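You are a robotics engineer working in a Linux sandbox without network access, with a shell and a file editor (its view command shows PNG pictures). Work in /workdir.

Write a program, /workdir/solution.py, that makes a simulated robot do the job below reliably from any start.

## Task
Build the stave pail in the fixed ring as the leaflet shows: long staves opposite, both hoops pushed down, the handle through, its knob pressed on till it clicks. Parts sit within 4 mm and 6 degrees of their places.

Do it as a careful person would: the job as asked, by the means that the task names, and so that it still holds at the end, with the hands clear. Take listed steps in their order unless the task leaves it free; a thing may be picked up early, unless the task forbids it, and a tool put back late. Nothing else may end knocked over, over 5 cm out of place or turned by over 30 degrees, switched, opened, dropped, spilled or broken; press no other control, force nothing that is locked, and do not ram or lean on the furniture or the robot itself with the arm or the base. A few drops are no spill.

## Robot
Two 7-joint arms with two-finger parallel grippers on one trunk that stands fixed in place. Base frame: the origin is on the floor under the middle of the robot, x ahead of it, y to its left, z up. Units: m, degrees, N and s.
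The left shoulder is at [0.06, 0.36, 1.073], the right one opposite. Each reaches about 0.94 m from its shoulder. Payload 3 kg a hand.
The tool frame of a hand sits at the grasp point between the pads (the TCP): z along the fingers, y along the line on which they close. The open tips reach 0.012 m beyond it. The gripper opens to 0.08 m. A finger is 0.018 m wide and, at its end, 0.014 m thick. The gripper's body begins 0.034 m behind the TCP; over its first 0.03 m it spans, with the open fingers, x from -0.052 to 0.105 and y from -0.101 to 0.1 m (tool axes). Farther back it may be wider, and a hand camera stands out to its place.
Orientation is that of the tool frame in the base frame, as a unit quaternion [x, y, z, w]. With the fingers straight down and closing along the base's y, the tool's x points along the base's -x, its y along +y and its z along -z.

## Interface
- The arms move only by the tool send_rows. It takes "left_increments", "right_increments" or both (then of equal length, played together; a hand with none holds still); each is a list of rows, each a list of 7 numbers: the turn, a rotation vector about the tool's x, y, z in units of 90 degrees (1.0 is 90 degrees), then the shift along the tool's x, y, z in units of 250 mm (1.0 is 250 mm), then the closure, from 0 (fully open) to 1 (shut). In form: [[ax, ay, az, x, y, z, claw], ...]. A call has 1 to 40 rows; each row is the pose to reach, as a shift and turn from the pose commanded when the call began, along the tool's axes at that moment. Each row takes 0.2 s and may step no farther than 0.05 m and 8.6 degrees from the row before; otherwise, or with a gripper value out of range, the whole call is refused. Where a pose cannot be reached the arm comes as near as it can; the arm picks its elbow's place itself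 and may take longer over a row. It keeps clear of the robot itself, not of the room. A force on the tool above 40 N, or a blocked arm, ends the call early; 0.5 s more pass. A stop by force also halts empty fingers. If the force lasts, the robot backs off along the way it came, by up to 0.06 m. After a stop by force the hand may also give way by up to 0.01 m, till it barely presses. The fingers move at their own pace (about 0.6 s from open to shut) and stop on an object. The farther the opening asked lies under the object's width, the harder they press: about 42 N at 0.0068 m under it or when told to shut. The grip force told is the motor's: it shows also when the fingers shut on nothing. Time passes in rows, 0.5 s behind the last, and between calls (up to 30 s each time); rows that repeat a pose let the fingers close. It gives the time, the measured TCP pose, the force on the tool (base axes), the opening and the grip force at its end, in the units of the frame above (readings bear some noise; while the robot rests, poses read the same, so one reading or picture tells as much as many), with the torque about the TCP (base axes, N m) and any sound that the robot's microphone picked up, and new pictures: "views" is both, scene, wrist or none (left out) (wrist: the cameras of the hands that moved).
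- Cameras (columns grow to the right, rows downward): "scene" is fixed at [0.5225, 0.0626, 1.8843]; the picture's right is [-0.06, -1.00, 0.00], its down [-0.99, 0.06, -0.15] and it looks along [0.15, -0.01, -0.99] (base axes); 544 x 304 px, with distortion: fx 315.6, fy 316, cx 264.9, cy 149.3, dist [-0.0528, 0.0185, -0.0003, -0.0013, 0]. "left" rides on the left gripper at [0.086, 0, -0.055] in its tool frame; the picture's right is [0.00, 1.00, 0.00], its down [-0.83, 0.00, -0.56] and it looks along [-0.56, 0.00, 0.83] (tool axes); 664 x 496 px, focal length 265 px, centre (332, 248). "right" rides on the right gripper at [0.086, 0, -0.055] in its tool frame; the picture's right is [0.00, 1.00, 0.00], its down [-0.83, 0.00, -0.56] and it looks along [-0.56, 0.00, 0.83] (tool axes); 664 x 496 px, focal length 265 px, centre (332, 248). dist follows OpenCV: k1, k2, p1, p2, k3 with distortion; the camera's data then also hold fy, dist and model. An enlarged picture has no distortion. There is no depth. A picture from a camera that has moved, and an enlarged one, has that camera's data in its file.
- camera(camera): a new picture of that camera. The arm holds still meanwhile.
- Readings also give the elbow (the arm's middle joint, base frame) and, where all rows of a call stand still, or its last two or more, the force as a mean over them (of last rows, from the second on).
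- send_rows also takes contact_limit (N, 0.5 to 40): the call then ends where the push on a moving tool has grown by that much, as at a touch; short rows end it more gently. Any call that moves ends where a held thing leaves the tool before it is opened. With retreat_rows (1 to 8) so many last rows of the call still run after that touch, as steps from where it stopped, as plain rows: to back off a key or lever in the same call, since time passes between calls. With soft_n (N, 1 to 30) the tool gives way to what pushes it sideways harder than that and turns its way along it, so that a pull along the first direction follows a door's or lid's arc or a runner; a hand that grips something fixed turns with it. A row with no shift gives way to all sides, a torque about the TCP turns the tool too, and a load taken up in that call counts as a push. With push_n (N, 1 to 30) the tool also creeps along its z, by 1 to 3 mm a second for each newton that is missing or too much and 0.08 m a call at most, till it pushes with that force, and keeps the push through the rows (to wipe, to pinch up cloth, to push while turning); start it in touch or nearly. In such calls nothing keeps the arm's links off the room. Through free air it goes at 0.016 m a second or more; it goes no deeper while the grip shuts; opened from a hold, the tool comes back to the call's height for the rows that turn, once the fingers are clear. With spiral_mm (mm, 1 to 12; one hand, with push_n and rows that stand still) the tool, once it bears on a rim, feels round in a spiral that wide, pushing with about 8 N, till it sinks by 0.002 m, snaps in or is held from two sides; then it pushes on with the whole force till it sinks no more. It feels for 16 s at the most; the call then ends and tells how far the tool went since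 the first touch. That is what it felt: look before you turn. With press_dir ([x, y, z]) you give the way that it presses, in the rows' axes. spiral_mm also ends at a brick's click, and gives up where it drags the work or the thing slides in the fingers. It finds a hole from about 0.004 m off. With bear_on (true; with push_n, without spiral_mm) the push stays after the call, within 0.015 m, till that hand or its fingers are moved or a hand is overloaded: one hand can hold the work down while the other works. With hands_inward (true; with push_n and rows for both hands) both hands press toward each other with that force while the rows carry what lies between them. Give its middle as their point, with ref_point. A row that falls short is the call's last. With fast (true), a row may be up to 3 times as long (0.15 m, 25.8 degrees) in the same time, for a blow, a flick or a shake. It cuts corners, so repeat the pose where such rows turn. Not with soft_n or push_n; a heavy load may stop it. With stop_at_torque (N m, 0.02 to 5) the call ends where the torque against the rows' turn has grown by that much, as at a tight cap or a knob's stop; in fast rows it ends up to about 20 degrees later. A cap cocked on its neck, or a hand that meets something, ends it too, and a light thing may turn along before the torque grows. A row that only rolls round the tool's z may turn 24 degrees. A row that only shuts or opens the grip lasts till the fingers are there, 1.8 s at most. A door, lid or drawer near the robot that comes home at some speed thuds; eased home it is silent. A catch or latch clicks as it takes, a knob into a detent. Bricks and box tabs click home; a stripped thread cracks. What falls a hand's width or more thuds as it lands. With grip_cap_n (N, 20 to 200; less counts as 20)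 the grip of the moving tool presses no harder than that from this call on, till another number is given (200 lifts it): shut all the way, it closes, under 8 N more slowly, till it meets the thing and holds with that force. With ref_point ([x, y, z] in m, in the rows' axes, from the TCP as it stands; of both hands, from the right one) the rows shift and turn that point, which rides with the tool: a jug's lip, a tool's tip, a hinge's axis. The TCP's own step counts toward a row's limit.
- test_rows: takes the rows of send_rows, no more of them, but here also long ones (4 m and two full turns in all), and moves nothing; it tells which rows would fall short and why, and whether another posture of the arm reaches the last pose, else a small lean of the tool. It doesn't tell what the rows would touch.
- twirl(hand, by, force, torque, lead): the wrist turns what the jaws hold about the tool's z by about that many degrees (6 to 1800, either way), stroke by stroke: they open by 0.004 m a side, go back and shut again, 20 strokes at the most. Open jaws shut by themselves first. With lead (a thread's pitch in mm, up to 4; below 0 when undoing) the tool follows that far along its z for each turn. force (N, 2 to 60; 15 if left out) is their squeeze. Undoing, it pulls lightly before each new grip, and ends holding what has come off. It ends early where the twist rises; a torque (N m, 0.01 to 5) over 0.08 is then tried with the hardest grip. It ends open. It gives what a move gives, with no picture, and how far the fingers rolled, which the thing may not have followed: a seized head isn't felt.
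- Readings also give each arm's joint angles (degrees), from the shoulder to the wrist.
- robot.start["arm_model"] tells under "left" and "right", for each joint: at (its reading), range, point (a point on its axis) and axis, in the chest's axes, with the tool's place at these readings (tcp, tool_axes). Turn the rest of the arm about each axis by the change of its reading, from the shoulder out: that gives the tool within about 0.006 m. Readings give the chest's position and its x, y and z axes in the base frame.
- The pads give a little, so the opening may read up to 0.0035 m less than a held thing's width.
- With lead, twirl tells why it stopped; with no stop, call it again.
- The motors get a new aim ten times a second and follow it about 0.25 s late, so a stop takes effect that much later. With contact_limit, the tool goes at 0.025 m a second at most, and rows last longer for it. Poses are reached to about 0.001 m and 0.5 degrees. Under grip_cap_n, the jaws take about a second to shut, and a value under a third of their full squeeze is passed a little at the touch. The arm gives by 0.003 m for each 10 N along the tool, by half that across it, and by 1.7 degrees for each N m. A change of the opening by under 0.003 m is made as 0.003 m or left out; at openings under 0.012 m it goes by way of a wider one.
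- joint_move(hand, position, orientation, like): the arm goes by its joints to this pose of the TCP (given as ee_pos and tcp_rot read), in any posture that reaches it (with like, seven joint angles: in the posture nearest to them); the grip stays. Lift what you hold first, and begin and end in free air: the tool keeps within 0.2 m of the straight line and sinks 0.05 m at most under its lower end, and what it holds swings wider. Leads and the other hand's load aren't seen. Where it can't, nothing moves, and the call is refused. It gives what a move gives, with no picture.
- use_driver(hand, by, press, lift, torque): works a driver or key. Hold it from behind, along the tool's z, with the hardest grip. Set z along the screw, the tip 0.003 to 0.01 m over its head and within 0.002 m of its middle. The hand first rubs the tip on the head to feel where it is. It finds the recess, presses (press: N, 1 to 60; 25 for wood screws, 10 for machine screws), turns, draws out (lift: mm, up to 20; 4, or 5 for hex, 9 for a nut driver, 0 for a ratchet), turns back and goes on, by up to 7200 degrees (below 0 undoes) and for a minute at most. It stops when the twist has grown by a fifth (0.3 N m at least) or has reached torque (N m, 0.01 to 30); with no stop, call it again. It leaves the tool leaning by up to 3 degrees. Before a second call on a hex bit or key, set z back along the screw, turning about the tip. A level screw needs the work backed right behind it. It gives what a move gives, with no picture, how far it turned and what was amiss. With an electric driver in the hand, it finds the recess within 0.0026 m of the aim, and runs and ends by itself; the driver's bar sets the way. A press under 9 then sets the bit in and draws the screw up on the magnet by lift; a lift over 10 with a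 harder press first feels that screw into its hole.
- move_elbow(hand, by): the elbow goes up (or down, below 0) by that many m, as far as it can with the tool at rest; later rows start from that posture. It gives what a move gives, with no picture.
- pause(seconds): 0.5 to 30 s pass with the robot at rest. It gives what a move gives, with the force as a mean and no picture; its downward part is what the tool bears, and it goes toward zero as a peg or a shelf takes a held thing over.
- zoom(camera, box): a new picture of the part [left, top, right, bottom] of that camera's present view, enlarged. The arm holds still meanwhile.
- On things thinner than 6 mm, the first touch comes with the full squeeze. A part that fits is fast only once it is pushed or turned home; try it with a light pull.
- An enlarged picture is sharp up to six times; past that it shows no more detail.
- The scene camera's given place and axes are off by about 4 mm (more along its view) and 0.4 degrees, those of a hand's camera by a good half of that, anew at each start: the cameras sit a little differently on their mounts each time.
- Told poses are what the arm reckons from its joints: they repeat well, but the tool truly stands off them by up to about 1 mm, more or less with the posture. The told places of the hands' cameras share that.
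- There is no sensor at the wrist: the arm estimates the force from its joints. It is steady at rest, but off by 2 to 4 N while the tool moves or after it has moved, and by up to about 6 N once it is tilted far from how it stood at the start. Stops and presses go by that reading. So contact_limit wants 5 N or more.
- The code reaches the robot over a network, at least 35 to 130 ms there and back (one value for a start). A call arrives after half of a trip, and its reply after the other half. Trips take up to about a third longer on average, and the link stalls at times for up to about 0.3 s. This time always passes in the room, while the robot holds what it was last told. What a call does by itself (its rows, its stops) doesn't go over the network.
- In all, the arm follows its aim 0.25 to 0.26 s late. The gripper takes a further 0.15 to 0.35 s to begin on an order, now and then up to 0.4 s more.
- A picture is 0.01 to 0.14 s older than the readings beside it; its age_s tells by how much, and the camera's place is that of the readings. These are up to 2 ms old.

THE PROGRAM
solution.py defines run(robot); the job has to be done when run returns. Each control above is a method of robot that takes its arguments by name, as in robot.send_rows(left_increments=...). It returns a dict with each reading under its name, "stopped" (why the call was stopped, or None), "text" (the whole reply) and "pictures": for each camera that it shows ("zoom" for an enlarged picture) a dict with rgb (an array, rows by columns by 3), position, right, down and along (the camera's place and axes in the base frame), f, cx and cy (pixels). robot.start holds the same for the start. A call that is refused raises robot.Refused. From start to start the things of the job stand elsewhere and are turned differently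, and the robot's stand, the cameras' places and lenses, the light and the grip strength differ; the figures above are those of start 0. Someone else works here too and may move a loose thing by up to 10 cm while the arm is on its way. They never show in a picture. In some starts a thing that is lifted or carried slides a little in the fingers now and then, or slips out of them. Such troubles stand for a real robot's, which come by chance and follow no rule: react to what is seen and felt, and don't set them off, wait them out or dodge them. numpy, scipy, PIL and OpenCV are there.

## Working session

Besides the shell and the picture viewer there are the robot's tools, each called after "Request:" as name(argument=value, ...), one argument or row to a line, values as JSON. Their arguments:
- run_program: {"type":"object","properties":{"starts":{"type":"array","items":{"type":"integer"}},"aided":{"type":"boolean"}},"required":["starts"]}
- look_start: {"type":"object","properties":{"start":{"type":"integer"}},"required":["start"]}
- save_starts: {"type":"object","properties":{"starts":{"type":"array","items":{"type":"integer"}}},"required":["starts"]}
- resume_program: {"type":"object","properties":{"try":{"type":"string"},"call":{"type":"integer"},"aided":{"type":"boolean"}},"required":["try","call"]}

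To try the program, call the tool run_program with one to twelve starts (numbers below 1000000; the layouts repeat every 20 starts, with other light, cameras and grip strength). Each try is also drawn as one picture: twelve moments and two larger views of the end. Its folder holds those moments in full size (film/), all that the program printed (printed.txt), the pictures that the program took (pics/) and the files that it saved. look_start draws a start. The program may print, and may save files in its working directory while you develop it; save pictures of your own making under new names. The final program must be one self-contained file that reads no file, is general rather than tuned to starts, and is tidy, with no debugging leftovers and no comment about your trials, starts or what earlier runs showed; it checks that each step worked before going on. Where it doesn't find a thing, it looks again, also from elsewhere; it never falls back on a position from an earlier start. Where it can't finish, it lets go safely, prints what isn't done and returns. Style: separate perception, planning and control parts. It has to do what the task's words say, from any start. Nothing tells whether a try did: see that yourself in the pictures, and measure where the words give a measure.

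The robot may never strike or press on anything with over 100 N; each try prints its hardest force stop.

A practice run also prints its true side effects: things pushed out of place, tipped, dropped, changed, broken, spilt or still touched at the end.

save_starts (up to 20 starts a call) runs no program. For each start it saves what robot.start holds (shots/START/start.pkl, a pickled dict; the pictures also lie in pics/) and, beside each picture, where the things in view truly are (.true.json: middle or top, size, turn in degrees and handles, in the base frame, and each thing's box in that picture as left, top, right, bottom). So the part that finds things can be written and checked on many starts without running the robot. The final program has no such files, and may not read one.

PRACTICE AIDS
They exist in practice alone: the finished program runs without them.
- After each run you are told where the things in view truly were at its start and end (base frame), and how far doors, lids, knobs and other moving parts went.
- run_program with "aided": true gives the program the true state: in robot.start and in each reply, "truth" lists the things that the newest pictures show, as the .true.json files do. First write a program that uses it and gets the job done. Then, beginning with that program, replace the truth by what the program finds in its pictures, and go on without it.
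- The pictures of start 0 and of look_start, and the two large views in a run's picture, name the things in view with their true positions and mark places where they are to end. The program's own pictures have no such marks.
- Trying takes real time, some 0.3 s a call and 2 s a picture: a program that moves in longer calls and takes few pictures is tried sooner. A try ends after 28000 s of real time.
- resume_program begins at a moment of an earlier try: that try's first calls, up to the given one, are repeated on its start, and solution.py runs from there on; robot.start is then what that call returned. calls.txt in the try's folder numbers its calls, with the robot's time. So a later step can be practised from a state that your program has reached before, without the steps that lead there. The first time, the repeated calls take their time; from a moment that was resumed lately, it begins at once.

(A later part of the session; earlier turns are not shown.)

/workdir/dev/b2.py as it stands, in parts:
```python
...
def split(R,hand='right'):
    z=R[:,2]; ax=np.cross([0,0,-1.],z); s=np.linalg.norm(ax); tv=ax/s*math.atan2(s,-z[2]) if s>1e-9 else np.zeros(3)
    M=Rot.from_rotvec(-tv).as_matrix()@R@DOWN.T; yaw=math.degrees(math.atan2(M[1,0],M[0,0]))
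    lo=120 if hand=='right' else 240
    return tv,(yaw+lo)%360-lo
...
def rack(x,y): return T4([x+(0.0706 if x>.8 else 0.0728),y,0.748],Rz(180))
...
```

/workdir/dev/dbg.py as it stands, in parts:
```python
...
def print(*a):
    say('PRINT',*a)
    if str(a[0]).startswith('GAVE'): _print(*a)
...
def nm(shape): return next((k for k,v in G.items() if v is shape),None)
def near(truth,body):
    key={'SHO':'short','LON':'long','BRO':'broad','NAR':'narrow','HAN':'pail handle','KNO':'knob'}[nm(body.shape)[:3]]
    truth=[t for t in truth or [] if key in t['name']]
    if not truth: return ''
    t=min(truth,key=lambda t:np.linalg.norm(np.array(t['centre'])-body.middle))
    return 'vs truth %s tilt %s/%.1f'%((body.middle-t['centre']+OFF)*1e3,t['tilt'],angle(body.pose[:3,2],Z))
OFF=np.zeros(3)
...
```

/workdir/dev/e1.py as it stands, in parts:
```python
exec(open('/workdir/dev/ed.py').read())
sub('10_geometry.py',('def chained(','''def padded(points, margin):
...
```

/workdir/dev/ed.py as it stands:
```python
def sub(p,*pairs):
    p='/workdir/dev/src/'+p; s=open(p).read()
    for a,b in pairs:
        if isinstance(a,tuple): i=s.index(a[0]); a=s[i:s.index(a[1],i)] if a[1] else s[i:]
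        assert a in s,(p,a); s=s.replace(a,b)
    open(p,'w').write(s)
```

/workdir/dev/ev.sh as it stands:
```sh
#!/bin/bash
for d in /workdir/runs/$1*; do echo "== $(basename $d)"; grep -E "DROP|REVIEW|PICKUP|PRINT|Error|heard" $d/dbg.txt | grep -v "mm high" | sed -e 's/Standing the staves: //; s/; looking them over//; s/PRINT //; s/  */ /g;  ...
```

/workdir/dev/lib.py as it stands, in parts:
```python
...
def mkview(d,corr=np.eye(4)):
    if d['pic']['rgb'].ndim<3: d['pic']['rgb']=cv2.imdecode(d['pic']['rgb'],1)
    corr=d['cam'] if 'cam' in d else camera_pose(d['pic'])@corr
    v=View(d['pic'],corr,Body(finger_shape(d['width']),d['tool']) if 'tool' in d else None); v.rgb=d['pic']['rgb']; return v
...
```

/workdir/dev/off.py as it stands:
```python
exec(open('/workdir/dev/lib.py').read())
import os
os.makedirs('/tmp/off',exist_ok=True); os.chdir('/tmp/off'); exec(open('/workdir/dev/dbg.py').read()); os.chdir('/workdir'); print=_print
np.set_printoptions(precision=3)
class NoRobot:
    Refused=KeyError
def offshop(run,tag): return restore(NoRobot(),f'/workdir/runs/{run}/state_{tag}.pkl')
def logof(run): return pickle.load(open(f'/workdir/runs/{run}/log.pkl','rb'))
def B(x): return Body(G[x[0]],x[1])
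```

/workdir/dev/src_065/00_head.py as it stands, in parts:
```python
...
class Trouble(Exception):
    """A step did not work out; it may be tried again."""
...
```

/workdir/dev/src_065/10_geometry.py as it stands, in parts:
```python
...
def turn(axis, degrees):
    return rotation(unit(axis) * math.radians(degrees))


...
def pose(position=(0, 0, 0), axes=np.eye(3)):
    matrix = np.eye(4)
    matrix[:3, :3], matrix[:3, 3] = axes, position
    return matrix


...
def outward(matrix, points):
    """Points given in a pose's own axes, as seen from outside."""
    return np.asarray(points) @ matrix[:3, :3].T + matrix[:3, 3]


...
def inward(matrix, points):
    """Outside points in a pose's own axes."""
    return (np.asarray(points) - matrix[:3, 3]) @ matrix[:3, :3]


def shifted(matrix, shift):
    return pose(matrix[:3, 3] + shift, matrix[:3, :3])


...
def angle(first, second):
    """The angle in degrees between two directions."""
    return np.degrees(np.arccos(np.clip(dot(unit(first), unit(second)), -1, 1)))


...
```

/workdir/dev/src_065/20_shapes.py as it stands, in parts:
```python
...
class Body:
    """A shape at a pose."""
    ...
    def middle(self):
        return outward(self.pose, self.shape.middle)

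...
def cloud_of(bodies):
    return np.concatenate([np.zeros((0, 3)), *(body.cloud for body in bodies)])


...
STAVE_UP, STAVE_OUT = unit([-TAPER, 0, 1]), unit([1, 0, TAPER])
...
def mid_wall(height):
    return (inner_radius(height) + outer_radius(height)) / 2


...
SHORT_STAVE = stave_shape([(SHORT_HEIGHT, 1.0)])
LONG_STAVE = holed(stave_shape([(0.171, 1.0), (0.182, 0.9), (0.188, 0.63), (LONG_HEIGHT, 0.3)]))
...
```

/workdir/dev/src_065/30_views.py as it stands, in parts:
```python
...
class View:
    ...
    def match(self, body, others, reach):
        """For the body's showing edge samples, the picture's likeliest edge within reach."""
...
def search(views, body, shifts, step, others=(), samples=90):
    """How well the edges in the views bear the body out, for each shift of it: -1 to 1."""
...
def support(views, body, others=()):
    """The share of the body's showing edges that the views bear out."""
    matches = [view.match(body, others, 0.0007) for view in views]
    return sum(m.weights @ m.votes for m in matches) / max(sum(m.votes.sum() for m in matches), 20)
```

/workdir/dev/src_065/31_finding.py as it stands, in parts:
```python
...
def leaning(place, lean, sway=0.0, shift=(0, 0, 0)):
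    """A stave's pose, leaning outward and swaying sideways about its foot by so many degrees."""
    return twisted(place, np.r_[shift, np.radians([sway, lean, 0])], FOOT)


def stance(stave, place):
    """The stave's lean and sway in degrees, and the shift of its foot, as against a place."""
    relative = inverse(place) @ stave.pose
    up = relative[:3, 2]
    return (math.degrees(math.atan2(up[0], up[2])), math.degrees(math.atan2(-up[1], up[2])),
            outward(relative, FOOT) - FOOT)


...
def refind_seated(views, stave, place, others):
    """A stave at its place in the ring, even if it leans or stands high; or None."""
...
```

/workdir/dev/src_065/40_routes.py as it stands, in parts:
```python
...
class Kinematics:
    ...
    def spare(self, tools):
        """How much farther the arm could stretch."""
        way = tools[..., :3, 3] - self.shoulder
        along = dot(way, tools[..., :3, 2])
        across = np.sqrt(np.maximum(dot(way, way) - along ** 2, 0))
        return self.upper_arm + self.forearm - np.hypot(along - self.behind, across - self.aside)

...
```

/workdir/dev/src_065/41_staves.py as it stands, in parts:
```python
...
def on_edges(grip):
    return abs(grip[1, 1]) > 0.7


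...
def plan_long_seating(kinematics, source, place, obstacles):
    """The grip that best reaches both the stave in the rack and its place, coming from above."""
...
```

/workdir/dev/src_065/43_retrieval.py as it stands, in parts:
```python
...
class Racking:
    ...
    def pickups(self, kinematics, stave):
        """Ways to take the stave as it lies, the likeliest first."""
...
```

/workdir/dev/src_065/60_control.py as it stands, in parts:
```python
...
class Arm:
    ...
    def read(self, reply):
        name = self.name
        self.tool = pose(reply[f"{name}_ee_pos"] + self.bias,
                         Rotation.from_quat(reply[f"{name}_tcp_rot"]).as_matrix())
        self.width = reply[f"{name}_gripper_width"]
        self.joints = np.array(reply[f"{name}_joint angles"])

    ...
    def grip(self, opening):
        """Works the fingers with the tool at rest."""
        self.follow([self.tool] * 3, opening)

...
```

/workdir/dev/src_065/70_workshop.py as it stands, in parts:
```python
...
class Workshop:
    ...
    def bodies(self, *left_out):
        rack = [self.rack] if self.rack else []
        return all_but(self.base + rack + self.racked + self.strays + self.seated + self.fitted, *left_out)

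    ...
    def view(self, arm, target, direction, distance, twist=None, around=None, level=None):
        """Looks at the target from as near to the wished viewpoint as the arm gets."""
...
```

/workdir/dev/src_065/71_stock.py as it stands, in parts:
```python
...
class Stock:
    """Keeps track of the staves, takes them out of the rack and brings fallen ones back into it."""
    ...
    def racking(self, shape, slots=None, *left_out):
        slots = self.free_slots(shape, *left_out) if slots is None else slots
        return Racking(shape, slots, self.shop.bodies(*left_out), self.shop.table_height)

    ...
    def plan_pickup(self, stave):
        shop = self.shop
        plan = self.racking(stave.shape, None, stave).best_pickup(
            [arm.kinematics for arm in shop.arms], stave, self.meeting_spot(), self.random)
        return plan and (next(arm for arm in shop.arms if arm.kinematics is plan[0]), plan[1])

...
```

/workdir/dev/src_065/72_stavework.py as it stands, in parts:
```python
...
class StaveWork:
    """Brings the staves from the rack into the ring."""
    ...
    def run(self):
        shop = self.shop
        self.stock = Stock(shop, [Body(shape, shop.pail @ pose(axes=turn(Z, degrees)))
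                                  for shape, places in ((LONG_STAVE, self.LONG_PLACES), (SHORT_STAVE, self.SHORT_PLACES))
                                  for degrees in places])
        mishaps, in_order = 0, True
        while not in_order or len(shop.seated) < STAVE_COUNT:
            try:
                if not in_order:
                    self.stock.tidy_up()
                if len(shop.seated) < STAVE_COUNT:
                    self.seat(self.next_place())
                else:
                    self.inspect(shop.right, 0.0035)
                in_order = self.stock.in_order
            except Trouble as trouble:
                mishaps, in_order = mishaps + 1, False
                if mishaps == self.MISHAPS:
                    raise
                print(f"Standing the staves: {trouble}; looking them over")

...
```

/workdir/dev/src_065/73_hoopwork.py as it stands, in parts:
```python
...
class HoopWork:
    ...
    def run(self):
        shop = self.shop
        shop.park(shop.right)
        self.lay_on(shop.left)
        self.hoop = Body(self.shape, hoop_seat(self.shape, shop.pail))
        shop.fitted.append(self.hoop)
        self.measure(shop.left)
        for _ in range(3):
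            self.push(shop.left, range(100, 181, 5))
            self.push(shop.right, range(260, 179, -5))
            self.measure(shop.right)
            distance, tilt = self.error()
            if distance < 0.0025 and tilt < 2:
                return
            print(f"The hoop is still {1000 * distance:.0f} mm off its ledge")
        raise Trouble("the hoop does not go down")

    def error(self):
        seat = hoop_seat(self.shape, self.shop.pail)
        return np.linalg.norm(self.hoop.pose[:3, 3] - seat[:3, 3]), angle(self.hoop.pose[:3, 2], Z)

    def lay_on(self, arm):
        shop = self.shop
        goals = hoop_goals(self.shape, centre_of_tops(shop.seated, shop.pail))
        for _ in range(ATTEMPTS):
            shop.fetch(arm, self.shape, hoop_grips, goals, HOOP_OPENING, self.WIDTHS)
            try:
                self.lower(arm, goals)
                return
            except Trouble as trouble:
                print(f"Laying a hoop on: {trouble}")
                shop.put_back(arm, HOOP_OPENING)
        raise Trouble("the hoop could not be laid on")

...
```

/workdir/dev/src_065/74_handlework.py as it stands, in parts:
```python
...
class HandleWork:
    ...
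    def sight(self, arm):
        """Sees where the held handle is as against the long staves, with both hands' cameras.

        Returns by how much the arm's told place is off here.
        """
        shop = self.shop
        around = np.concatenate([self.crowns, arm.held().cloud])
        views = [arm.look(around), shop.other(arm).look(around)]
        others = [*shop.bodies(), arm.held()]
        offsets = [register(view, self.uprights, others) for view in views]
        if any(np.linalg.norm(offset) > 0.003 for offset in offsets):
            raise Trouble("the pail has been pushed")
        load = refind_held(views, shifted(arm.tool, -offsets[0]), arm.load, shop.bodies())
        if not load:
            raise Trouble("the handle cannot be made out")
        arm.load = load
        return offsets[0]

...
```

View /workdir/pics/m.png

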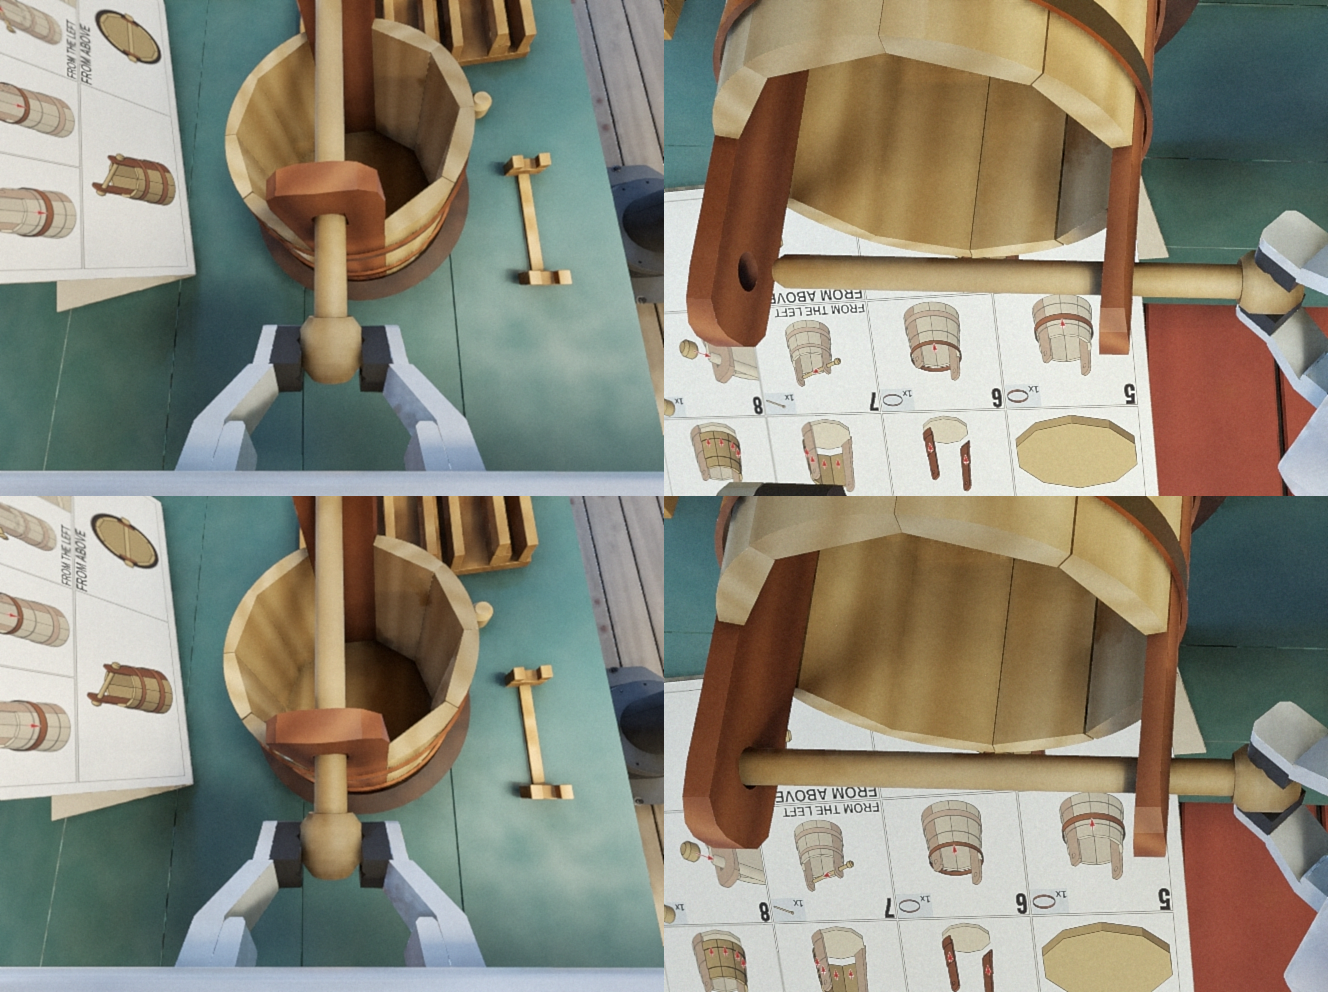

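```bash
cd /workdir; python3 - <<'E'
exec(open('dev/ed.py').read())
sub('74_handlework.py',("if any(np.linalg.norm(offset) > 0.003 for offset in offsets):","if any(np.linalg.norm(np.cross(offset, view.pose[:3, 2])) > 0.004 for offset, view in zip(offsets, views)):"))
sub('73_hoopwork.py',(("            distance, tilt = self.error()","    def lay_on"),'''            height = inward(shop.pail, self.hoop.pose[:3, 3])[2] - self.shape.ledge
            if height < 0.0022 and angle(self.hoop.pose[:3, 2], Z) < 2:
                return
            print(f"The hoop is still {1000 * height:.0f} mm above its ledge")
        raise Trouble("the hoop does not go down")

'''))
E
cat > dev/t12.py <<'E'
exec(open('/workdir/dev/off.py').read())
def reviews(run):
    L=logof(run); return [e for e in L if len(e['views'])>=5 and e['fn']=='refind_seated']
for n in (69,70,71,72):
    R=reviews(f'065_start{n}'); print(n,[e['views'][-1]['call'] for e in R])
E
python3 dev/t12.py; ls runs/065_start69/*.pkl | tr '\n' ' ' | sed 's/runs.065_start69.state_//g'; dev/ev.sh 065_start69 150 | head -30
```

```text
69 [199, 270, 342, 445, 515, 679, 807, 923, 1005]
70 [225, 278, 370, 437, 527, 694, 776, 927, 1032, 1171, 1367, 1514, 1727, 1865, 1951]
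71 [147, 261, 410, 499, 565, 683, 782, 858, 954, 1087, 1197, 1315, 1458, 1566, 1672, 1761, 1856, 1948, 2057, 2164]
72 [141, 206, 263, 320, 375, 430, 486]
runs/065_start69/log.pkl 0.pkl fail.pkl p1020.pkl p1034.pkl p215.pkl p286.pkl p358.pkl p373.pkl p465.pkl p536.pkl p551.pkl p571.pkl p700.pkl p822.pkl p837.pkl p936.pkl p951.pkl r1005.pkl r199.pkl r270.pkl r342.pkl r445.pkl r515.pkl r679.pkl r807.pkl r923.pkl s0.pkl s1.pkl == 065_start69
[155] DROP LONG_STAVE foot [853. -83.4 70.2]
[199] REVIEW racked 8 seated 1 strays ['L [891.7 -13.5 767.9] ~ [ 0.5 -0.4 -1.2] tilt 74/73.5'] missing 0 0 79
[215] PICKUP [891.6 -13.2 768.4] out [ 1.8 -2.5 9.5] up [-1.3 9.5 2.8] None 1
[229] it slipped out of the fingers
[270] REVIEW racked 8 seated 1 strays ['L [891.2 -13.8 768.1] ~ [ 0.1 -0.6 -0.9] tilt 74/73.4'] missing 0 0 99
[286] PICKUP [891.7 -13.3 768.2] out [ 1.7 -2.6 9.5] up [-1.3 9.5 2.8] None 0
[298] DROP SHORT_STAVE foot [742. 2.3 62.8]
[342] REVIEW racked 7 seated 1 strays ['L [895. -13.9 767.7] ~ [-0.2 -0.7 -0.3] tilt 75/74.0', 'S [834.2 -31.3 766.8] ~ [-1.9 -0.1 1.7] tilt 65/76.0']
[358] PICKUP [895.7 -12.9 767.7] out [ 1.7 -2.5 9.5] up [-1. 9.6 2.7] None 0
[373] PICKUP [835.7 -31. 765.9] out [-4.1 0.1 9.1] up [ 9.1 -0.4 4.1] None 2
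[445] REVIEW racked 6 seated 2 strays ['L [809.9 171.1 849.1] ~ [-0.2 0.3 -1. ] tilt 0/0.2', 'S [835. -31.1 766.2] ~ [-1.2 0.1 1.1] tilt 65/64.8'] mis
[465] PICKUP [809.7 171.3 850.1] out [ 0.1 10. -0. ] up [ 0. 0. 10.] ('left', np.float64(11.2), 'edge', array([ 77.4, 0. , 172.6]), array([ 2. , -7.6,
[472] Retrieving a stave: the fingers did not close on it
[515] REVIEW racked 6 seated 1 strays ['L [807.3 85. 775.5] ~ [ 0.1 0.1 -0.6] tilt 86/85.5', 'L [807.3 85. 775.5] ~ [ 0.1 0.1 -0.6] tilt 86/85.5', 'S 
[536] PICKUP [807.6 84.7 776.2] out [-0.1 0.8 10. ] up [ 0. -10. 0.8] None 1
[551] PICKUP [807.4 84.8 776.1] out [-0.1 0.8 10. ] up [ 0.1 -10. 0.8] None 2
[571] PICKUP [835.8 -31.1 765.5] out [-4.2 0. 9.1] up [ 9.1 -0.4 4.2] None 1
[622] its tongue does not find the groove
[679] REVIEW racked 6 seated 1 strays ['L [806.2 85.8 777.2] ~ [-1. 1. 1.2] tilt 86/94.6', 'L [909.2 -13.8 765.7] ~ [ 0.1 0.3 -1.3] tilt 74/74.0', 'S 
[700] PICKUP [807.3 84.8 776.5] out [-0. 0.8 10. ] up [ 0. -10. 0.8] ('left', np.float64(4.1), 'edge', array([82.8, 0. , 40.9]), array([ 0.1, -7.3, -6
[807] REVIEW racked 7 seated 1 strays ['L [908.1 -14. 766.5] ~ [-1.1 0.2 -0.6] tilt 74/83.5', 'S [825. -30.1 761.8] ~ [-1.1 0. 0.7] tilt 71/70.2'] mis
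[822] PICKUP [909. -13.8 766.6] out [ 1.4 -2.5 9.6] up [-2.3 9.3 2.8] None 0
[837] PICKUP [825.6 -30.5 761.3] out [-3.2 0.1 9.5] up [ 9.5 -0.4 3.2] None 1
[882] a stave no longer stands as it stood
[923] REVIEW racked 7 seated 1 strays ['L [909. -13.9 766.4] ~ [-0.1 0.3 -0.7] tilt 74/73.9', 'S [824.9 -30.5 762.1] ~ [-1.2 -0.3 1.1] tilt 71/70.1'] 
[936] PICKUP [908.9 -13.9 767. ] out [ 1.4 -2.5 9.6] up [-2.3 9.3 2.8] None 0
[951] PICKUP [825.8 -30.4 761.1] out [-3.2 0. 9.5] up [ 9.5 -0.5 3.2] None 1
[960] DROP LONG_STAVE foot [846.2 -97.9 68. ]
[1005] REVIEW racked 7 seated 1 strays ['L [909.1 -13.8 766.1] ~ [-0. 0.4 -0.9] tilt 74/74.0', 'S [825.1 -30.2 762.1] ~ [-1. -0. 1.] tilt 71/70.0'] mi
```

```bash
cd /workdir; cat > dev/t12.py <<'E'
exec(open('/workdir/dev/off.py').read())
def reviews(run):
    L=logof(run); return {e['views'][-1]['call']:e for e in L if len(e['views'])>=5 and e['fn']=='refind_seated'}
if __name__=='__main__':
  for n,c in ((69,445),(70,370)):
    e=reviews(f'065_start{n}')[c]; views=[mkview(d) for d in e['views']]
    home,place,others=e['args']; home=B(home); others=[B(x) for x in others]
    print([ (nm(b.shape)[:3],(b.middle*1e3).round()) for b in others])
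    s=refind_seated(views,home,place,others); print(s and (stance(s,place),support(views,s,others)),support(views,home,others),[round(support([v],home,others),2) for v in views])
E
python3 dev/t12.py
```

```text
[('RAC', array([ 746., -182.,  756.])), ('RIN', array([810., 100., 756.])), ('BOT', array([810., 100., 761.])), ('SHO', array([ 648., -263.,  811.])), ('SHO', array([ 649., -180.,  811.])), ('SHO', array([ 716., -180.,  811.])), ('SHO', array([ 716., -263.,  811.])), ('SHO', array([ 784., -180.,  811.])), ('SHO', array([784., -97., 811.])), ('SHO', array([879., 123., 818.])), ('LON', array([896., -13., 768.])), ('SHO', array([836., -31., 766.]))]
((0.044986889948867105, 0.1856214486512589, array([-0.001,  0.   , -0.001])), np.float64(0.7111547648040916)) 0.6694344475579104 [np.float64(0.09), np.float64(0.59), np.float64(0.61), np.float64(0.68), np.float64(0.71), np.float64(0.65), np.float64(0.77)]
[('RAC', array([ 748., -180.,  756.])), ('RIN', array([809.,  99., 756.])), ('BOT', array([809.,  99., 761.])), ('SHO', array([ 648., -264.,  811.])), ('SHO', array([ 647., -181.,  811.])), ('SHO', array([715., -98., 811.])), ('SHO', array([ 783., -181.,  811.])), ('SHO', array([ 715., -263.,  811.])), ('SHO', array([783., -98., 811.])), ('SHO', array([ 715., -181.,  811.])), ('SHO', array([878.,  77., 819.])), ('LON', array([823.,  12., 778.]))]
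((-0.11835749271097813, 0.023998594990464403, array([-0.001,  0.001,  0.   ])), np.float64(0.7361279217315636)) 0.7370449279338973 [np.float64(0.0), np.float64(0.69), np.float64(0.73), np.float64(0.77), np.float64(0.76), np.float64(0.7), np.float64(0.73)]
```

```bash
cd /workdir; grep -E "DROP|PRINT|racked|=== seat|STOP" runs/065_start71/dbg.txt | sed -e 's/Standing the staves: //; s/; looking them over//; s/PRINT //; s/  */ /g; s/vs truth/~/g; s/strays.*missing/../' | cut -c1-130 | head -64; echo; grep -E "DROP|PRINT|racked|=== seat|STOP" runs/065_start72/dbg.txt | sed -e 's/Standing the staves: //; s/; looking them over//; s/PRINT //; s/  */ /g; s/vs truth/~/g' | cut -c1-170 | head -12
```

```text
[90] === seat 90
[100] racked lean -0.6 sway -0.1 foot [ 0.2 -0.4 -1.1] sup 0.85 ~ [ 0.6 -0.1 -1.3] tilt 0/0.6
[103] DROP LONG_STAVE foot [815.6 -28.7 68.3]
[105] dropped
[147] REVIEW racked 9 seated 0 .. 0 0 76
[168] === seat 90
[179] racked lean -0.2 sway -0.0 foot [-0.1 0.8 0.2] sup 0.70 ~ [ 0.6 -0.3 0.1] tilt 0/0.2
[193] STOP stopped in row 8 (right hand): the force on the tool changed by as muc [0.3, 0.4, -1.4] [0.4, 0.9, 2.1]
[193] The stave stands 18 mm high; trying again
[199] STOP stopped in row 8 (right hand): the force on the tool changed by as muc [0.2, 2.4, -0.3] [0.9, 1.1, 2.2]
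[199] The stave stands 18 mm high; trying again
[220] racked lean -6.3 sway -0.1 foot [-0.1 -0.2 -0. ] sup 0.84 ~ [ 0.4 -0.4 -1.5] tilt 6/6.3
[220] a stave no longer stands as it stood
[261] REVIEW racked 9 seated 0 .. 0 0 85
[281] === seat 90
[291] racked lean 0.1 sway -0.1 foot [-0.3 0.9 0.5] sup 0.79 ~ [-0.3 -0.8 -0.1] tilt 6/6.2
[321] racked lean -0.3 sway -0.1 foot [ 0.5 -0.6 -0.9] sup 0.81 ~ [ 0.7 -0. -1.1] tilt 0/0.3
[335] STOP stopped in row 10 (left hand): the force on the tool changed by as muc [1.1, -0.2, 1.7] [0.5, 1.5, 0.6]
[335] The stave stands 13 mm high; trying again
[410] REVIEW racked 8 seated 1 .. 0 0 82
[432] === seat -54
[432] The bottom has shifted; dragging it back
[457] a stave does not stand in the groove
[499] REVIEW racked 8 seated 0 .. 0 0 123
[518] A stave has fallen; picking it up
[526] STOP stopped in row 3 (left hand): the held thing left the tool; the comman [2.2, 0.9, -0.5] [-1.8, -1.6, 0.7]
[526] Retrieving a stave: it slipped out of the fingers
[565] REVIEW racked 8 seated 0 .. 0 0 128
[586] A stave has fallen; picking it up
[683] REVIEW racked 9 seated 0 .. 0 0 77
[702] === seat 90
[712] racked lean 0.1 sway -0.1 foot [0. 0.8 0.7] sup 0.75 ~ [-0.1 -0.5 -0.1] tilt 6/6.1
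[741] racked lean -6.3 sway -0.2 foot [ 0.2 -2.1 -0. ] sup 0.87 ~ [ 0.1 0.5 -1.5] tilt 6/6.3
[741] a stave no longer stands as it stood
[782] REVIEW racked 9 seated 0 .. 0 0 74
[803] === seat 90
[814] racked lean 0.3 sway -0.1 foot [-0.1 0.8 0.6] sup 0.79 ~ [-0.4 0.1 -0.1] tilt 6/6.1
[817] DROP LONG_STAVE foot [845. -95.7 67.9]
[819] dropped
[858] REVIEW racked 8 seated 0 .. 0 0 86
[898] === seat -54
[908] racked lean -0.2 sway 0.0 foot [-0.8 -0.6 -0. ] sup 0.90 ~ [0.2 0.7 0.5] tilt 0/0.2
[911] DROP SHORT_STAVE foot [855.6 37.4 60.1]
[913] dropped
[954] REVIEW racked 7 seated 0 .. 0 0 98
[1008] A stave has fallen; picking it up
[1087] REVIEW racked 8 seated 0 .. 0 0 102
[1125] === seat -54
[1131] racked lean 0.1 sway -0.0 foot [-0.3 11.3 -0. ] sup 0.63 ~ [ -0.6 -11.6 0.6] tilt 0/0.1
[1197] REVIEW racked 7 seated 1 .. 0 0 85
[1238] === seat -18
[1249] racked lean -0.2 sway 0.0 foot [-0.7 -0.9 0.1] sup 0.88 ~ [0.3 0.3 0.6] tilt 0/0.2
[1315] REVIEW racked 6 seated 2 .. 0 0 81
[1357] === seat 18
[1364] racked lean 0.1 sway -0.0 foot [-0.2 0.5 0.2] sup 0.86 ~ [-0.4 -0.4 0.6] tilt 0/0.1
[1394] racked lean -0.3 sway 0.0 foot [-0.7 0.1 0.1] sup 0.88 ~ [ 1.1 -0.4 0.7] tilt 0/0.3
[1458] REVIEW racked 5 seated 3 .. 0 0 83
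[1495] === seat 54
[1502] racked lean -0.2 sway 0.1 foot [-1. -0.2 0.1] sup 0.90 ~ [ 1.4 -0.1 0.6] tilt 0/0.2
[1566] REVIEW racked 4 seated 4 .. 0 0 80
[1607] === seat -126
[1614] racked lean -0.1 sway -0.0 foot [-0.2 -0.2 0. ] sup 0.87 ~ [-0.4 -0.2 0.6] tilt 0/0.1
[1672] REVIEW racked 3 seated 5 .. 0 0 84
[1710] A stave has fallen; picking it up

[88] === seat 90
[98] racked lean -0.3 sway 0.0 foot [ 0.4 0. -0.4] sup 0.84 ~ [ 0.1 -0. -0.4] tilt 0/0.3
[101] STOP stopped in row 5 (left hand): the held thing left the tool; the comman [1.9, 2.0, 0.0] [0.4, 0.2, 0.2]
[101] it slipped out of the fingers
[141] REVIEW racked 9 seated 0 strays ['L [950.1 -93.6 765.6] ~ [-0.2 0.2 0.4] tilt 98/98.1'] missing 0 0 76
[156] A stave has fallen; picking it up
[163] Retrieving a stave: the fingers did not close on it
[206] REVIEW racked 9 seated 0 strays ['L [948.2 -69.2 766.3] ~ [-0. -0.4 0. ] tilt 98/107.7'] missing 0 0 78
[222] === seat 90
[222] no hand gets a stave to its place
[263] REVIEW racked 9 seated 0 strays ['L [948. -69.1 766. ] ~ [-0.2 -0.3 -0.3] tilt 98/98.2'] missing 0 0 97
[279] === seat 90
```

```bash
cd /workdir; for d in runs/0[4-6]*; do f=$d/dbg.txt; [ -f $f ] || continue; python3 - "$d" <<'E'
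import sys,re
d=sys.argv[1]; n=0; out=[]; last=''; step=''
for l in open(d+'/dbg.txt'):
    if '] racked lean' in l or '] resting' in l and 'sup' in l: n+= '] racked' in l
    if '=== seat' in l: last=l.split()[-1]
    if '#### step' in l: step=l.split()[3]
    if 'left the tool' in l: out.append('%s step%s seat %s pick#%d %s'%(l.split()[0],step,last,n,re.search(r'row \d+ \(\w',l).group()))
print(d[5:],n,out) if out else print(d[5:],n,end=' | ')
E
done
```

```text
040_start1 0 | 041_start1 1 | 042_start1 0 | 043_start1 0 | 044_start1 13 | 045_start1 0 | 046_start1 16 | 047_start10 0 | 047_start12 0 | 047_start2 0 | 047_start3 0 | 047_start5 0 | 047_start7 0 | 048_start3 14 | 048_start5 13 | 049_start3 0 | 050_start5 0 | 051_start20 1 ['[104] step1 seat -90 pick#1 row 10 (r']
051_start22 1 | 051_start29 9 | 051_start31 15 ['[334] step1 seat 18 pick#7 row 5 (l']
051_start32 13 | 051_start36 13 | 052_start22 0 | 053_start22 0 | 054_start22 0 | 055_start32 0 | 056_start32 0 | 057_start32 0 | 058_start32 0 | 059_start32 0 | 060_start22 1 | 061_start41 13 | 061_start44 13 | 061_start46 23 ['[508] step1 seat -162 pick#12 row 5 (r']
061_start48 13 | 061_start53 13 | 061_start54 13 | 061_start55 1 | 061_start57 16 | 061_start58 2 ['[154] step1 seat 90 pick#2 row 14 (l']
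061_start59 14 | 062_start57 8 | 063_start60 13 | 063_start61 9 | 063_start62 19 ['[377] step seat  pick#8 row 5 (r']
063_start63 17 ['[229] step seat  pick#4 row 5 (l', '[301] step seat  pick#7 row 4 (r', '[453] step seat  pick#13 row 5 (r']
063_start64 18 | 063_start65 8 | 063_start66 2 | 063_start67 12 ['[101] step seat  pick#1 row 5 (r']
064_start68 11 | 065_start69 11 ['[229] step1 seat 18 pick#3 row 5 (l']
065_start70 16 ['[731] step1 seat -54 pick#6 row 17 (r']
065_start71 18 ['[526] step1 seat -54 pick#5 row 3 (l']
065_start72 1 ['[101] step1 seat 90 pick#1 row 5 (l']
```

```bash
cd /workdir; cat > dev/t13.py <<'E'
exec(open('/workdir/dev/off.py').read())
import re
def cases():
    out=[]
    for n in (69,70,71,72):
        run=f'065_start{n}'; seen=[]
        for l in open(f'runs/{run}/dbg.txt'):
            m=re.match(r'\[(\d+)\] PICKUP \[\s*([-\d.]+)\s+([-\d.]+)\s+([-\d.]+)',l)
            if m:
                p=np.array([float(x) for x in m.groups()[1:]])/1e3
                if all(np.linalg.norm(p-q)>.012 for q in seen): seen.append(p); out.append((run,m.group(1),p,'None' not in l))
    return out
def load(run,c,p):
    shop=offshop(run,'p'+c); st=min(shop.strays,key=lambda b:np.linalg.norm(b.middle-p))
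    shop.strays=[st]+[b for b in shop.strays if np.linalg.norm(b.middle-st.middle)>.02]
    shop.seated=[b for b in shop.seated if np.linalg.norm(b.middle-st.middle)>.02]
    w=StaveWork(shop); stock=Stock(shop,[Body(shape, shop.pail @ pose(axes=turn(Z, d))) for shape,pl in((LONG_STAVE,w.LONG_PLACES),(SHORT_STAVE,w.SHORT_PLACES)) for d in pl])
    return shop,stock,st
if __name__=='__main__':
  for k,(run,c,p,ok) in enumerate(cases()):
    shop,stock,st=load(run,c,p); L=2*st.shape.middle[2]
    e=lambda h:(outward(st.pose,[mid_wall(h),0,h])*1e3-[0,0,740]).round().astype(int)
    print(k,run[-2:],c,nm(st.shape)[0],'foot',e(0),'top',e(L),'outz %.1f'%st.pose[2,0],ok)
  k=shop.right.kinematics; print(k.upper_arm,k.forearm,k.behind,k.aside,k.crook)
E
python3 dev/t13.py
```

```text
0 69 215 L foot [ 905 -104    5] top [878  79  48] outz 1.0 False
1 69 373 S foot [778 -29   1] top [895 -33  47] outz 0.9 False
2 69 465 L foot [810 174  15] top [810 164 205] outz -0.0 True
3 69 536 L foot [807 180  31] top [808 -11  37] outz 1.0 False
4 69 822 L foot [ 931 -103    3] top [887  77  46] outz 1.0 False
5 70 298 L foot [832 -82  36] top [814 107  36] outz 1.0 False
6 70 391 L foot [810 174  15] top [810 164 205] outz 0.0 True
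7 70 458 L foot [804 179  37] top [786 -10  42] outz 1.0 False
8 70 797 L foot [815 -83  40] top [804 106  32] outz 1.0 False
9 70 814 L foot [917 -11  10] top [1003 -180    5] outz -1.0 False
10 70 830 S foot [917 -11  10] top [ 973 -122    8] outz -1.0 False
11 70 1545 S foot [ 782 -180    8] top [ 789 -181  133] outz -0.0 False
12 70 1967 L foot [847 -98   9] top [867 -97 198] outz -0.2 False
13 70 2002 S foot [766 161  14] top [770 155 139] outz 0.0 True
14 71 168 L foot [836 -36   5] top [997  65   4] outz -1.0 False
15 71 518 L foot [796  33  36] top [836 219  36] outz -1.0 True
16 71 586 L foot [778  37  36] top [828 221  36] outz -1.0 True
17 71 1008 S foot [831  51  31] top [779 165  31] outz 1.0 True
18 71 1710 L foot [ 819 -120   31] top [ 819 -310   24] outz -0.7 True
19 72 156 L foot [857 -98  42] top [1043  -89    5] outz 1.0 True
20 72 279 L foot [855 -78  42] top [1041  -60    5] outz 1.0 False
0.32659641761660524 0.39279129318252465 0.20703839824040676 0.08794976778847498 0.21164637998244892
```

```bash
cd /workdir; cat > dev/t14.py <<'E'
__name__='x'
exec(open('/workdir/dev/t13.py').read())
C=cases()
for k in (map(int,sys.argv[1:]) if sys.argv[1:] else (0,1,3,5,7,8,9,14,15,17,18,19,20)):
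    run,c,p,ok=C[k]; shop,stock,st=load(run,c,p); t=time.time(); R=stock.racking(st.shape,None,st)
    n=[len(list(itertools.islice(R.pickups(a.kinematics,st),200))) for a in shop.arms]
    r=stock.plan_pickup(st)
    print(k,n,'slots',len(R.slots),r and (r[0].name,round(r[1].cost*1e3,1),'edge' if on_edges(r[1].grip) else 'face',(r[1].grip[:3,3]*1e3).round(),(r[1].tool[:3,2]*10).round(1),round(r[1].opening,3)),round(time.time()-t))
E
python3 dev/t14.py; grep -E "^\[(15[0-9]|16[0-5])\]" runs/065_start72/dbg.txt | cut -c1-220
```

```text
0 [0, 0] slots 2 None 2
1 [0, 0] slots 1 None 3
3 [39, 0] slots 2 ('left', np.float64(4.7), 'edge', array([86.,  0., 11.]), array([ 0.1, -8.3, -5.6]), 0.072) 5
5 [19, 0] slots 2 None 4
7 [73, 10] slots 2 ('right', np.float64(8.1), 'edge', array([ 74.,   0., 169.]), array([ 1. ,  2.7, -9.6]), 0.076) 6
8 [10, 2] slots 2 None 5
9 [0, 0] slots 1 None 1
14 [0, 0] slots 1 None 1
15 [22, 0] slots 2 ('left', np.float64(8.8), 'edge', array([62.,  0., 81.]), array([-1.1, -2.9, -9.5]), 0.072) 4
17 [111, 0] slots 1 ('left', np.float64(6.8), 'edge', array([ 82.,   0., 102.]), array([ 3.5, -7.3, -5.9]), 0.072) 5
18 [0, 8] slots 2 ('right', np.float64(19.0), 'face', array([ 69.,  28., 135.]), array([-0.8, -1.6, -9.8]), 0.04) 2
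19 [0, 2] slots 1 ('right', np.float64(11.2), 'edge', array([89.,  0., 15.]), array([ 2.6,  2.3, -9.4]), 0.076) 2
20 [0, 0] slots 1 None 1
[156] PICKUP [950.1 -93.4 765.8] out [ 1.4 -0.   9.9] up [ 9.9  0.5 -1.4] ('right', np.float64(11.2), 'edge', array([89.1,  0. , 15.1]), array([ 2.6,  2.3, -9.4]), 0.0756) 2
[156] STATE p156
[156] PRINT A stave has fallen; picking it up
[163] PRINT Retrieving a stave: the fingers did not close on it
```

```bash
cd /workdir; for r in 051_start31 061_start46 063_start62 063_start63 063_start67 065_start69 065_start70; do echo == $r; grep -A3 "left the tool" runs/$r/dbg.txt | grep -v -E "left the tool|slipped|^--|STATE" | sed -e 's/  */ /g' | cut -c1-200; done
```

```text
== 051_start31
[341] racked lean 9.4 sway -0.0 foot [ 0.7 -11.4 -0.1] sup 0.50 vs truth [-15.1 13.1 -0.5] tilt 6/9.4
[348] racked lean -6.0 sway 0.0 foot [ 1. 13. 0.5] sup 0.80 vs truth [-0.7 0.1 -0.8] tilt 6/6.0
== 061_start46
[514] racked lean 9.7 sway 0.0 foot [-0.3 -2.3 0. ] sup 0.47 vs truth [ -9.8 -81.2 0.7] tilt 0/9.7
[520] racked lean 1.2 sway 0.1 foot [-0.1 -5.8 -0.2] sup 0.53 vs truth [ -1.7 -75.5 0.5] tilt 0/1.2
== 063_start62
[383] racked lean 7.7 sway -0.0 foot [ 0.6 15.5 -0.1] sup 0.54 vs truth [-13.6 68.3 -0.3] tilt 6/7.7
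[389] racked lean 1.0 sway -0.0 foot [-0.4 13.9 -0.1] sup 0.46 vs truth [-6.2 54.3 -0.4] tilt 6/1.0
== 063_start63
[235] racked lean 10.5 sway 0.0 foot [ -0.1 -16.2 0. ] sup 0.60 vs truth [-10.7 17.3 0.7] tilt 0/10.5
[241] racked lean -0.1 sway -0.1 foot [-1. 15.6 0. ] sup 0.82 vs truth [0.4 1.4 0.6] tilt 0/0.2
[307] racked lean -5.7 sway -0.1 foot [0.4 1.4 0.2] sup 0.69 vs truth [ 0.1 -0. -1. ] tilt 6/5.7
[313] racked lean -5.7 sway 0.1 foot [ 0.4 -0. 0.3] sup 0.80 vs truth [ 0.1 0.2 -0.9] tilt 6/5.7
[459] racked lean 6.9 sway -0.0 foot [ 0.9 2.5 -0.1] sup 0.66 vs truth [-7.9 2.5 0.8] tilt 0/6.9
[465] racked lean -0.1 sway -0.1 foot [-0.2 2.3 0. ] sup 0.84 vs truth [-0.2 0. 0.6] tilt 0/0.1
== 063_start67
[107] racked lean -6.2 sway -0.1 foot [ 0. -9.9 0. ] sup 0.70 vs truth [ 0.6 0.5 -1.3] tilt 6/6.2
[113] racked lean -6.0 sway -0.1 foot [-0. -0.3 0.7] sup 0.76 vs truth [ 0.4 0.8 -0.5] tilt 6/6.0
== 065_start69
[270] REVIEW racked 8 seated 1 strays ['L [891.2 -13.8 768.1] vs truth [ 0.1 -0.6 -0.9] tilt 74/73.4'] missing 0 0 99
== 065_start70
[776] REVIEW racked 6 seated 1 strays ['L [809.6 11.2 777.8] vs truth [ 0.8 -0.2 -0.3] tilt 90/89.5', 'L [960.2 -94.9 744.8] vs truth [ 0.4 0.7 -1.4] tilt 94/94.4', 'S [945.9 -65.9 745.1] vs truth [ 6
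[797] PICKUP [809.8 11.5 778. ] out [ 0. -0.1 10. ] up [-0.6 10. 0.1] None 3
```

```bash
cd /workdir; grep -E "^\[(43[0-9]|4[45][0-9])\]" runs/065_start71/dbg.txt | cut -c1-200; grep -E -B2 -A3 "fell short|no free way" runs/065_start7[01]/dbg.txt | sed -e 's/  */ /g; s/runs.065_start//; s/.dbg.txt//' | cut -c1-170 | head -50
```

```text
[432] PICKUP [916.3  15.1 743. ] out [ -0.8  -0.1 -10. ] up [ 8.5  5.3 -0.7] None 0
[432] STATE p432
[432] === seat -54
[432] STATE s1
[432] PRINT The bottom has shifted; dragging it back
[447] seated NONE
[452] seated NONE
[457] seated NONE
[457] PRINT Standing the staves: a stave does not stand in the groove; looking them over
70-[715] PRINT A stave has fallen; picking it up
70-[729] left hand out of reach, approached as far as the arm can: row 13 (row 13: the arm would meet the other arm; short by 0.016 m and 3.0 degrees)
70:[729] PRINT Retrieving a stave: the left arm fell short
70-[731] STOP stopped in row 17 (right hand): the held thing left the tool; the comm [-0.5, 1.4, -0.6] [-0.6, 0.4, 1.9]
70-[776] REVIEW racked 6 seated 1 strays ['L [809.6 11.2 777.8] vs truth [ 0.8 -0.2 -0.3] tilt 90/89.5', 'L [960.2 -94.9 744.8] vs truth [ 0.4 0.7 -1.4] tilt 94/94.4', 'S
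70-[776] STATE r776
--
70-[1881] STATE s5
70-[1891] racked lean -0.2 sway 0.0 foot [ 0.2 0.2 -0.5] sup 0.82 vs truth [-0. 0.1 -0.6] tilt 0/0.2
70:[1894] PRINT Standing the staves: there is no free way for the hand; looking them over
70-[1899] held LON shift [ 0.5 -0.3 0.4] turn [-0.1 0.1 0.1] sup 0.86 vs truth [ 0.1 -0. -1. ] tilt 0/0.2
70-[1901] held LON shift [ 0.3 -0.1 0. ] turn [-0. 0. 0.] sup 0.89 vs truth [-0.2 0.1 -0.3] tilt 0/0.2
70-[1951] REVIEW racked 1 seated 6 strays ['L [859.3 -97.8 842.1] vs truth [ 4.4 -0.2 -1. ] tilt 2/9.1', 'S [643.1 107.1 766.2] vs truth [-122.8 -52.3 -50.9] tilt 0/84.8'
--
70-[2002] PRINT A stave has fallen; picking it up
70-[2012] right hand out of reach, approached as far as the arm can: row 14 (row 14: the arm would meet the other arm; short by 0.04 m and 4.0 degrees)
70:[2012] PRINT Retrieving a stave: the right arm fell short
70:[2012] PRINT Standing the staves: there is no free way for the hand; looking them over
70:[2012] PRINT GAVE UP 1 there is no free way for the hand
70-[2012] Traceback (most recent call last):
70- File "solution.py", line 3132, in job
70- steps[k][1]()
--
70- ~~~~~~~~~~~~~^^^^^^^
70- File "solution.py", line 1208, in _corners
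70: raise NoWay("there is no free way for the hand")
70:<run_path>.NoWay: there is no free way for the hand
70-
70-[2012] STATE fail
70:[2016] PRINT The left hand could not be taken clear: there is no free way for the hand
```

```bash
cd /workdir; cat dev/t10.py; grep -A22 "^\[2012\] Traceback" runs/065_start70/dbg.txt | grep -E "in [a-z_]+$" | awk '{print $NF}' | tr '\n' ' '; grep -E "^\[(188[0-9]|189[0-9])\]" runs/065_start70/dbg.txt | cut -c1-150
```

```text
exec(open('/workdir/dev/off.py').read())
shop=offshop('061_start48','0'); W=StaveWork(shop)
def pick(s,arm,stave,grip):
    for a in shop.arms: a.tool=pose(PARKING*[1,np.sign(a.kinematics.shoulder[1]),1],DOWN); a.load=None
    shop.racked.remove(stave); arm.tool=shifted(stave.pose@grip,.06*Z); arm.load=Body(stave.shape,inverse(grip)); arm.opening=0; arm.width=.01 if stave.shape is SHORT_STAVE else .043
def carry(arm,way):
    print("   ",len(way),"top",[round(x) for x in (*stance(Body(0,way[0]),way[-1])[:2],*stance(Body(0,way[0]),way[-1])[2]*1e3)],"ease %.1f"%arm.kinematics.ease(arm.holding(way[0])),end=" ")
    r=shop.router(arm); up=0
    while not r.relief.clears(shifted(arm.tool,.003*Z),r.cloud): arm.tool=shifted(arm.tool,.01*Z); up+=10
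    route=[arm.tool]+r.route(arm.tool,arm.kinematics.wrist_angles(arm.tool)[0],arm.holding(way[0]))
    feet=np.array([outward(t@arm.load.pose,FOOT) for t in route])*1e3-[0,0,748]
    print(round(azimuth(way[-1][:3,0])),arm.name[0],'up',up,len(route),' '.join('%.0f,%.0f,%.0f'%tuple(f) for f in feet[np.linspace(0,len(feet)-1,5).astype(int)]),'max',round(feet[:,2].max()),'|',' '.join('%.0f/%.0f(%.0f,%.0f,%.0f)'%(*stance(Body(0,w),way[-1])[:2],*stance(Body(0,w),way[-1])[2]*1e3) for w in way[1:-4:2]))
def lower_stave(shop,arm,plan_way,w=()): carry(arm,plan_way())
def ease_open(a): pass
Arm.grip=lambda s,o:None; Stock.pick=pick; Workshop.get_clear=lambda s,a:None
def lg(s,arm,*a): arm.load=None
StaveWork.let_go=lg; StaveWork.inspect=lambda *a:None; StaveWork.clear_groove=lambda *a:None
t=time.time(); W.run(); print(time.time()-t)
job run tidy_up set_down put_back travel [1881] PICKUP [959.9 -95.2 745.1] out [ -0.1   0.8 -10. ] up [ 4.5 -8.9 -0.8] None 0
[1881] STATE p1881
[1881] === seat 90
[1881] STATE s5
[1891] racked lean -0.2 sway 0.0 foot [ 0.2  0.2 -0.5] sup 0.82 vs truth [-0.   0.1 -0.6] tilt 0/0.2
[1894] PRINT Standing the staves: there is no free way for the hand; looking them over
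[1899] held LON shift [ 0.5 -0.3  0.4] turn [-0.1  0.1  0.1] sup 0.86 vs truth [ 0.1 -0.  -1. ] tilt 0/0.2
```

```bash
cd /workdir; cat > dev/t15.py <<'E'
exec(open('/workdir/dev/off.py').read())
shop=offshop('065_start72','0'); L=max((b for b in shop.racked if b.shape is LONG_STAVE),key=lambda b:b.middle[1])
print(inward(shop.rack.pose,L.middle),shop.rack.middle)
P=shop.pail@pose(axes=turn(Z,90))
for dy in (0,.005,.01,.015,.02,.025):
  o=[]
  for lean in (0,-6.3,-9):
    s=leaning(shifted(L.pose,dy*Y),lean); p=plan_long_seating(shop.left.kinematics,s,P,cloud_of(shop.bodies(L)))
    o.append('%.1f sl%.0f sp%.1f'%(p.cost,angle(p.grip[:3,2],-STAVE_UP),shop.left.kinematics.spare(s@p.grip)*1e3))
  print(dy,o)
E
python3 dev/t15.py; rm -f pics/m.png; python3 - <<'E'
from PIL import Image
import glob
f=sorted(glob.glob('/workdir/runs/065_start72/pics/*_zoom.png'))
print([x[-12:-9] for x in f][:45])
E
```

```text
[0.105 0.087 0.103] [ 0.748 -0.184  0.756]
0 ['6.7 sl54 sp3.3', 'inf sl30 sp-66.9', 'inf sl30 sp-80.5']
0.005 ['2.0 sl52 sp3.9', 'inf sl30 sp-64.3', 'inf sl30 sp-77.9']
0.01 ['1.6 sl50 sp4.3', 'inf sl30 sp-61.8', 'inf sl30 sp-75.4']
0.015 ['1.4 sl50 sp7.0', 'inf sl30 sp-59.2', 'inf sl30 sp-72.8']
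0.02 ['1.1 sl50 sp9.6', '10.5 sl63 sp1.4', 'inf sl30 sp-70.4']
0.025 ['0.8 sl49 sp11.0', '4.1 sl62 sp3.1', 'inf sl30 sp-67.9']
['014', '020', '026', '032', '038', '044', '058', '064', '069', '075', '081', '087', '093', '099', '106', '118', '173', '178', '184', '245', '250', '255', '306', '311', '316', '365', '370', '375', '424', '429', '434', '480', '485', '490', '539', '544', '549']
```

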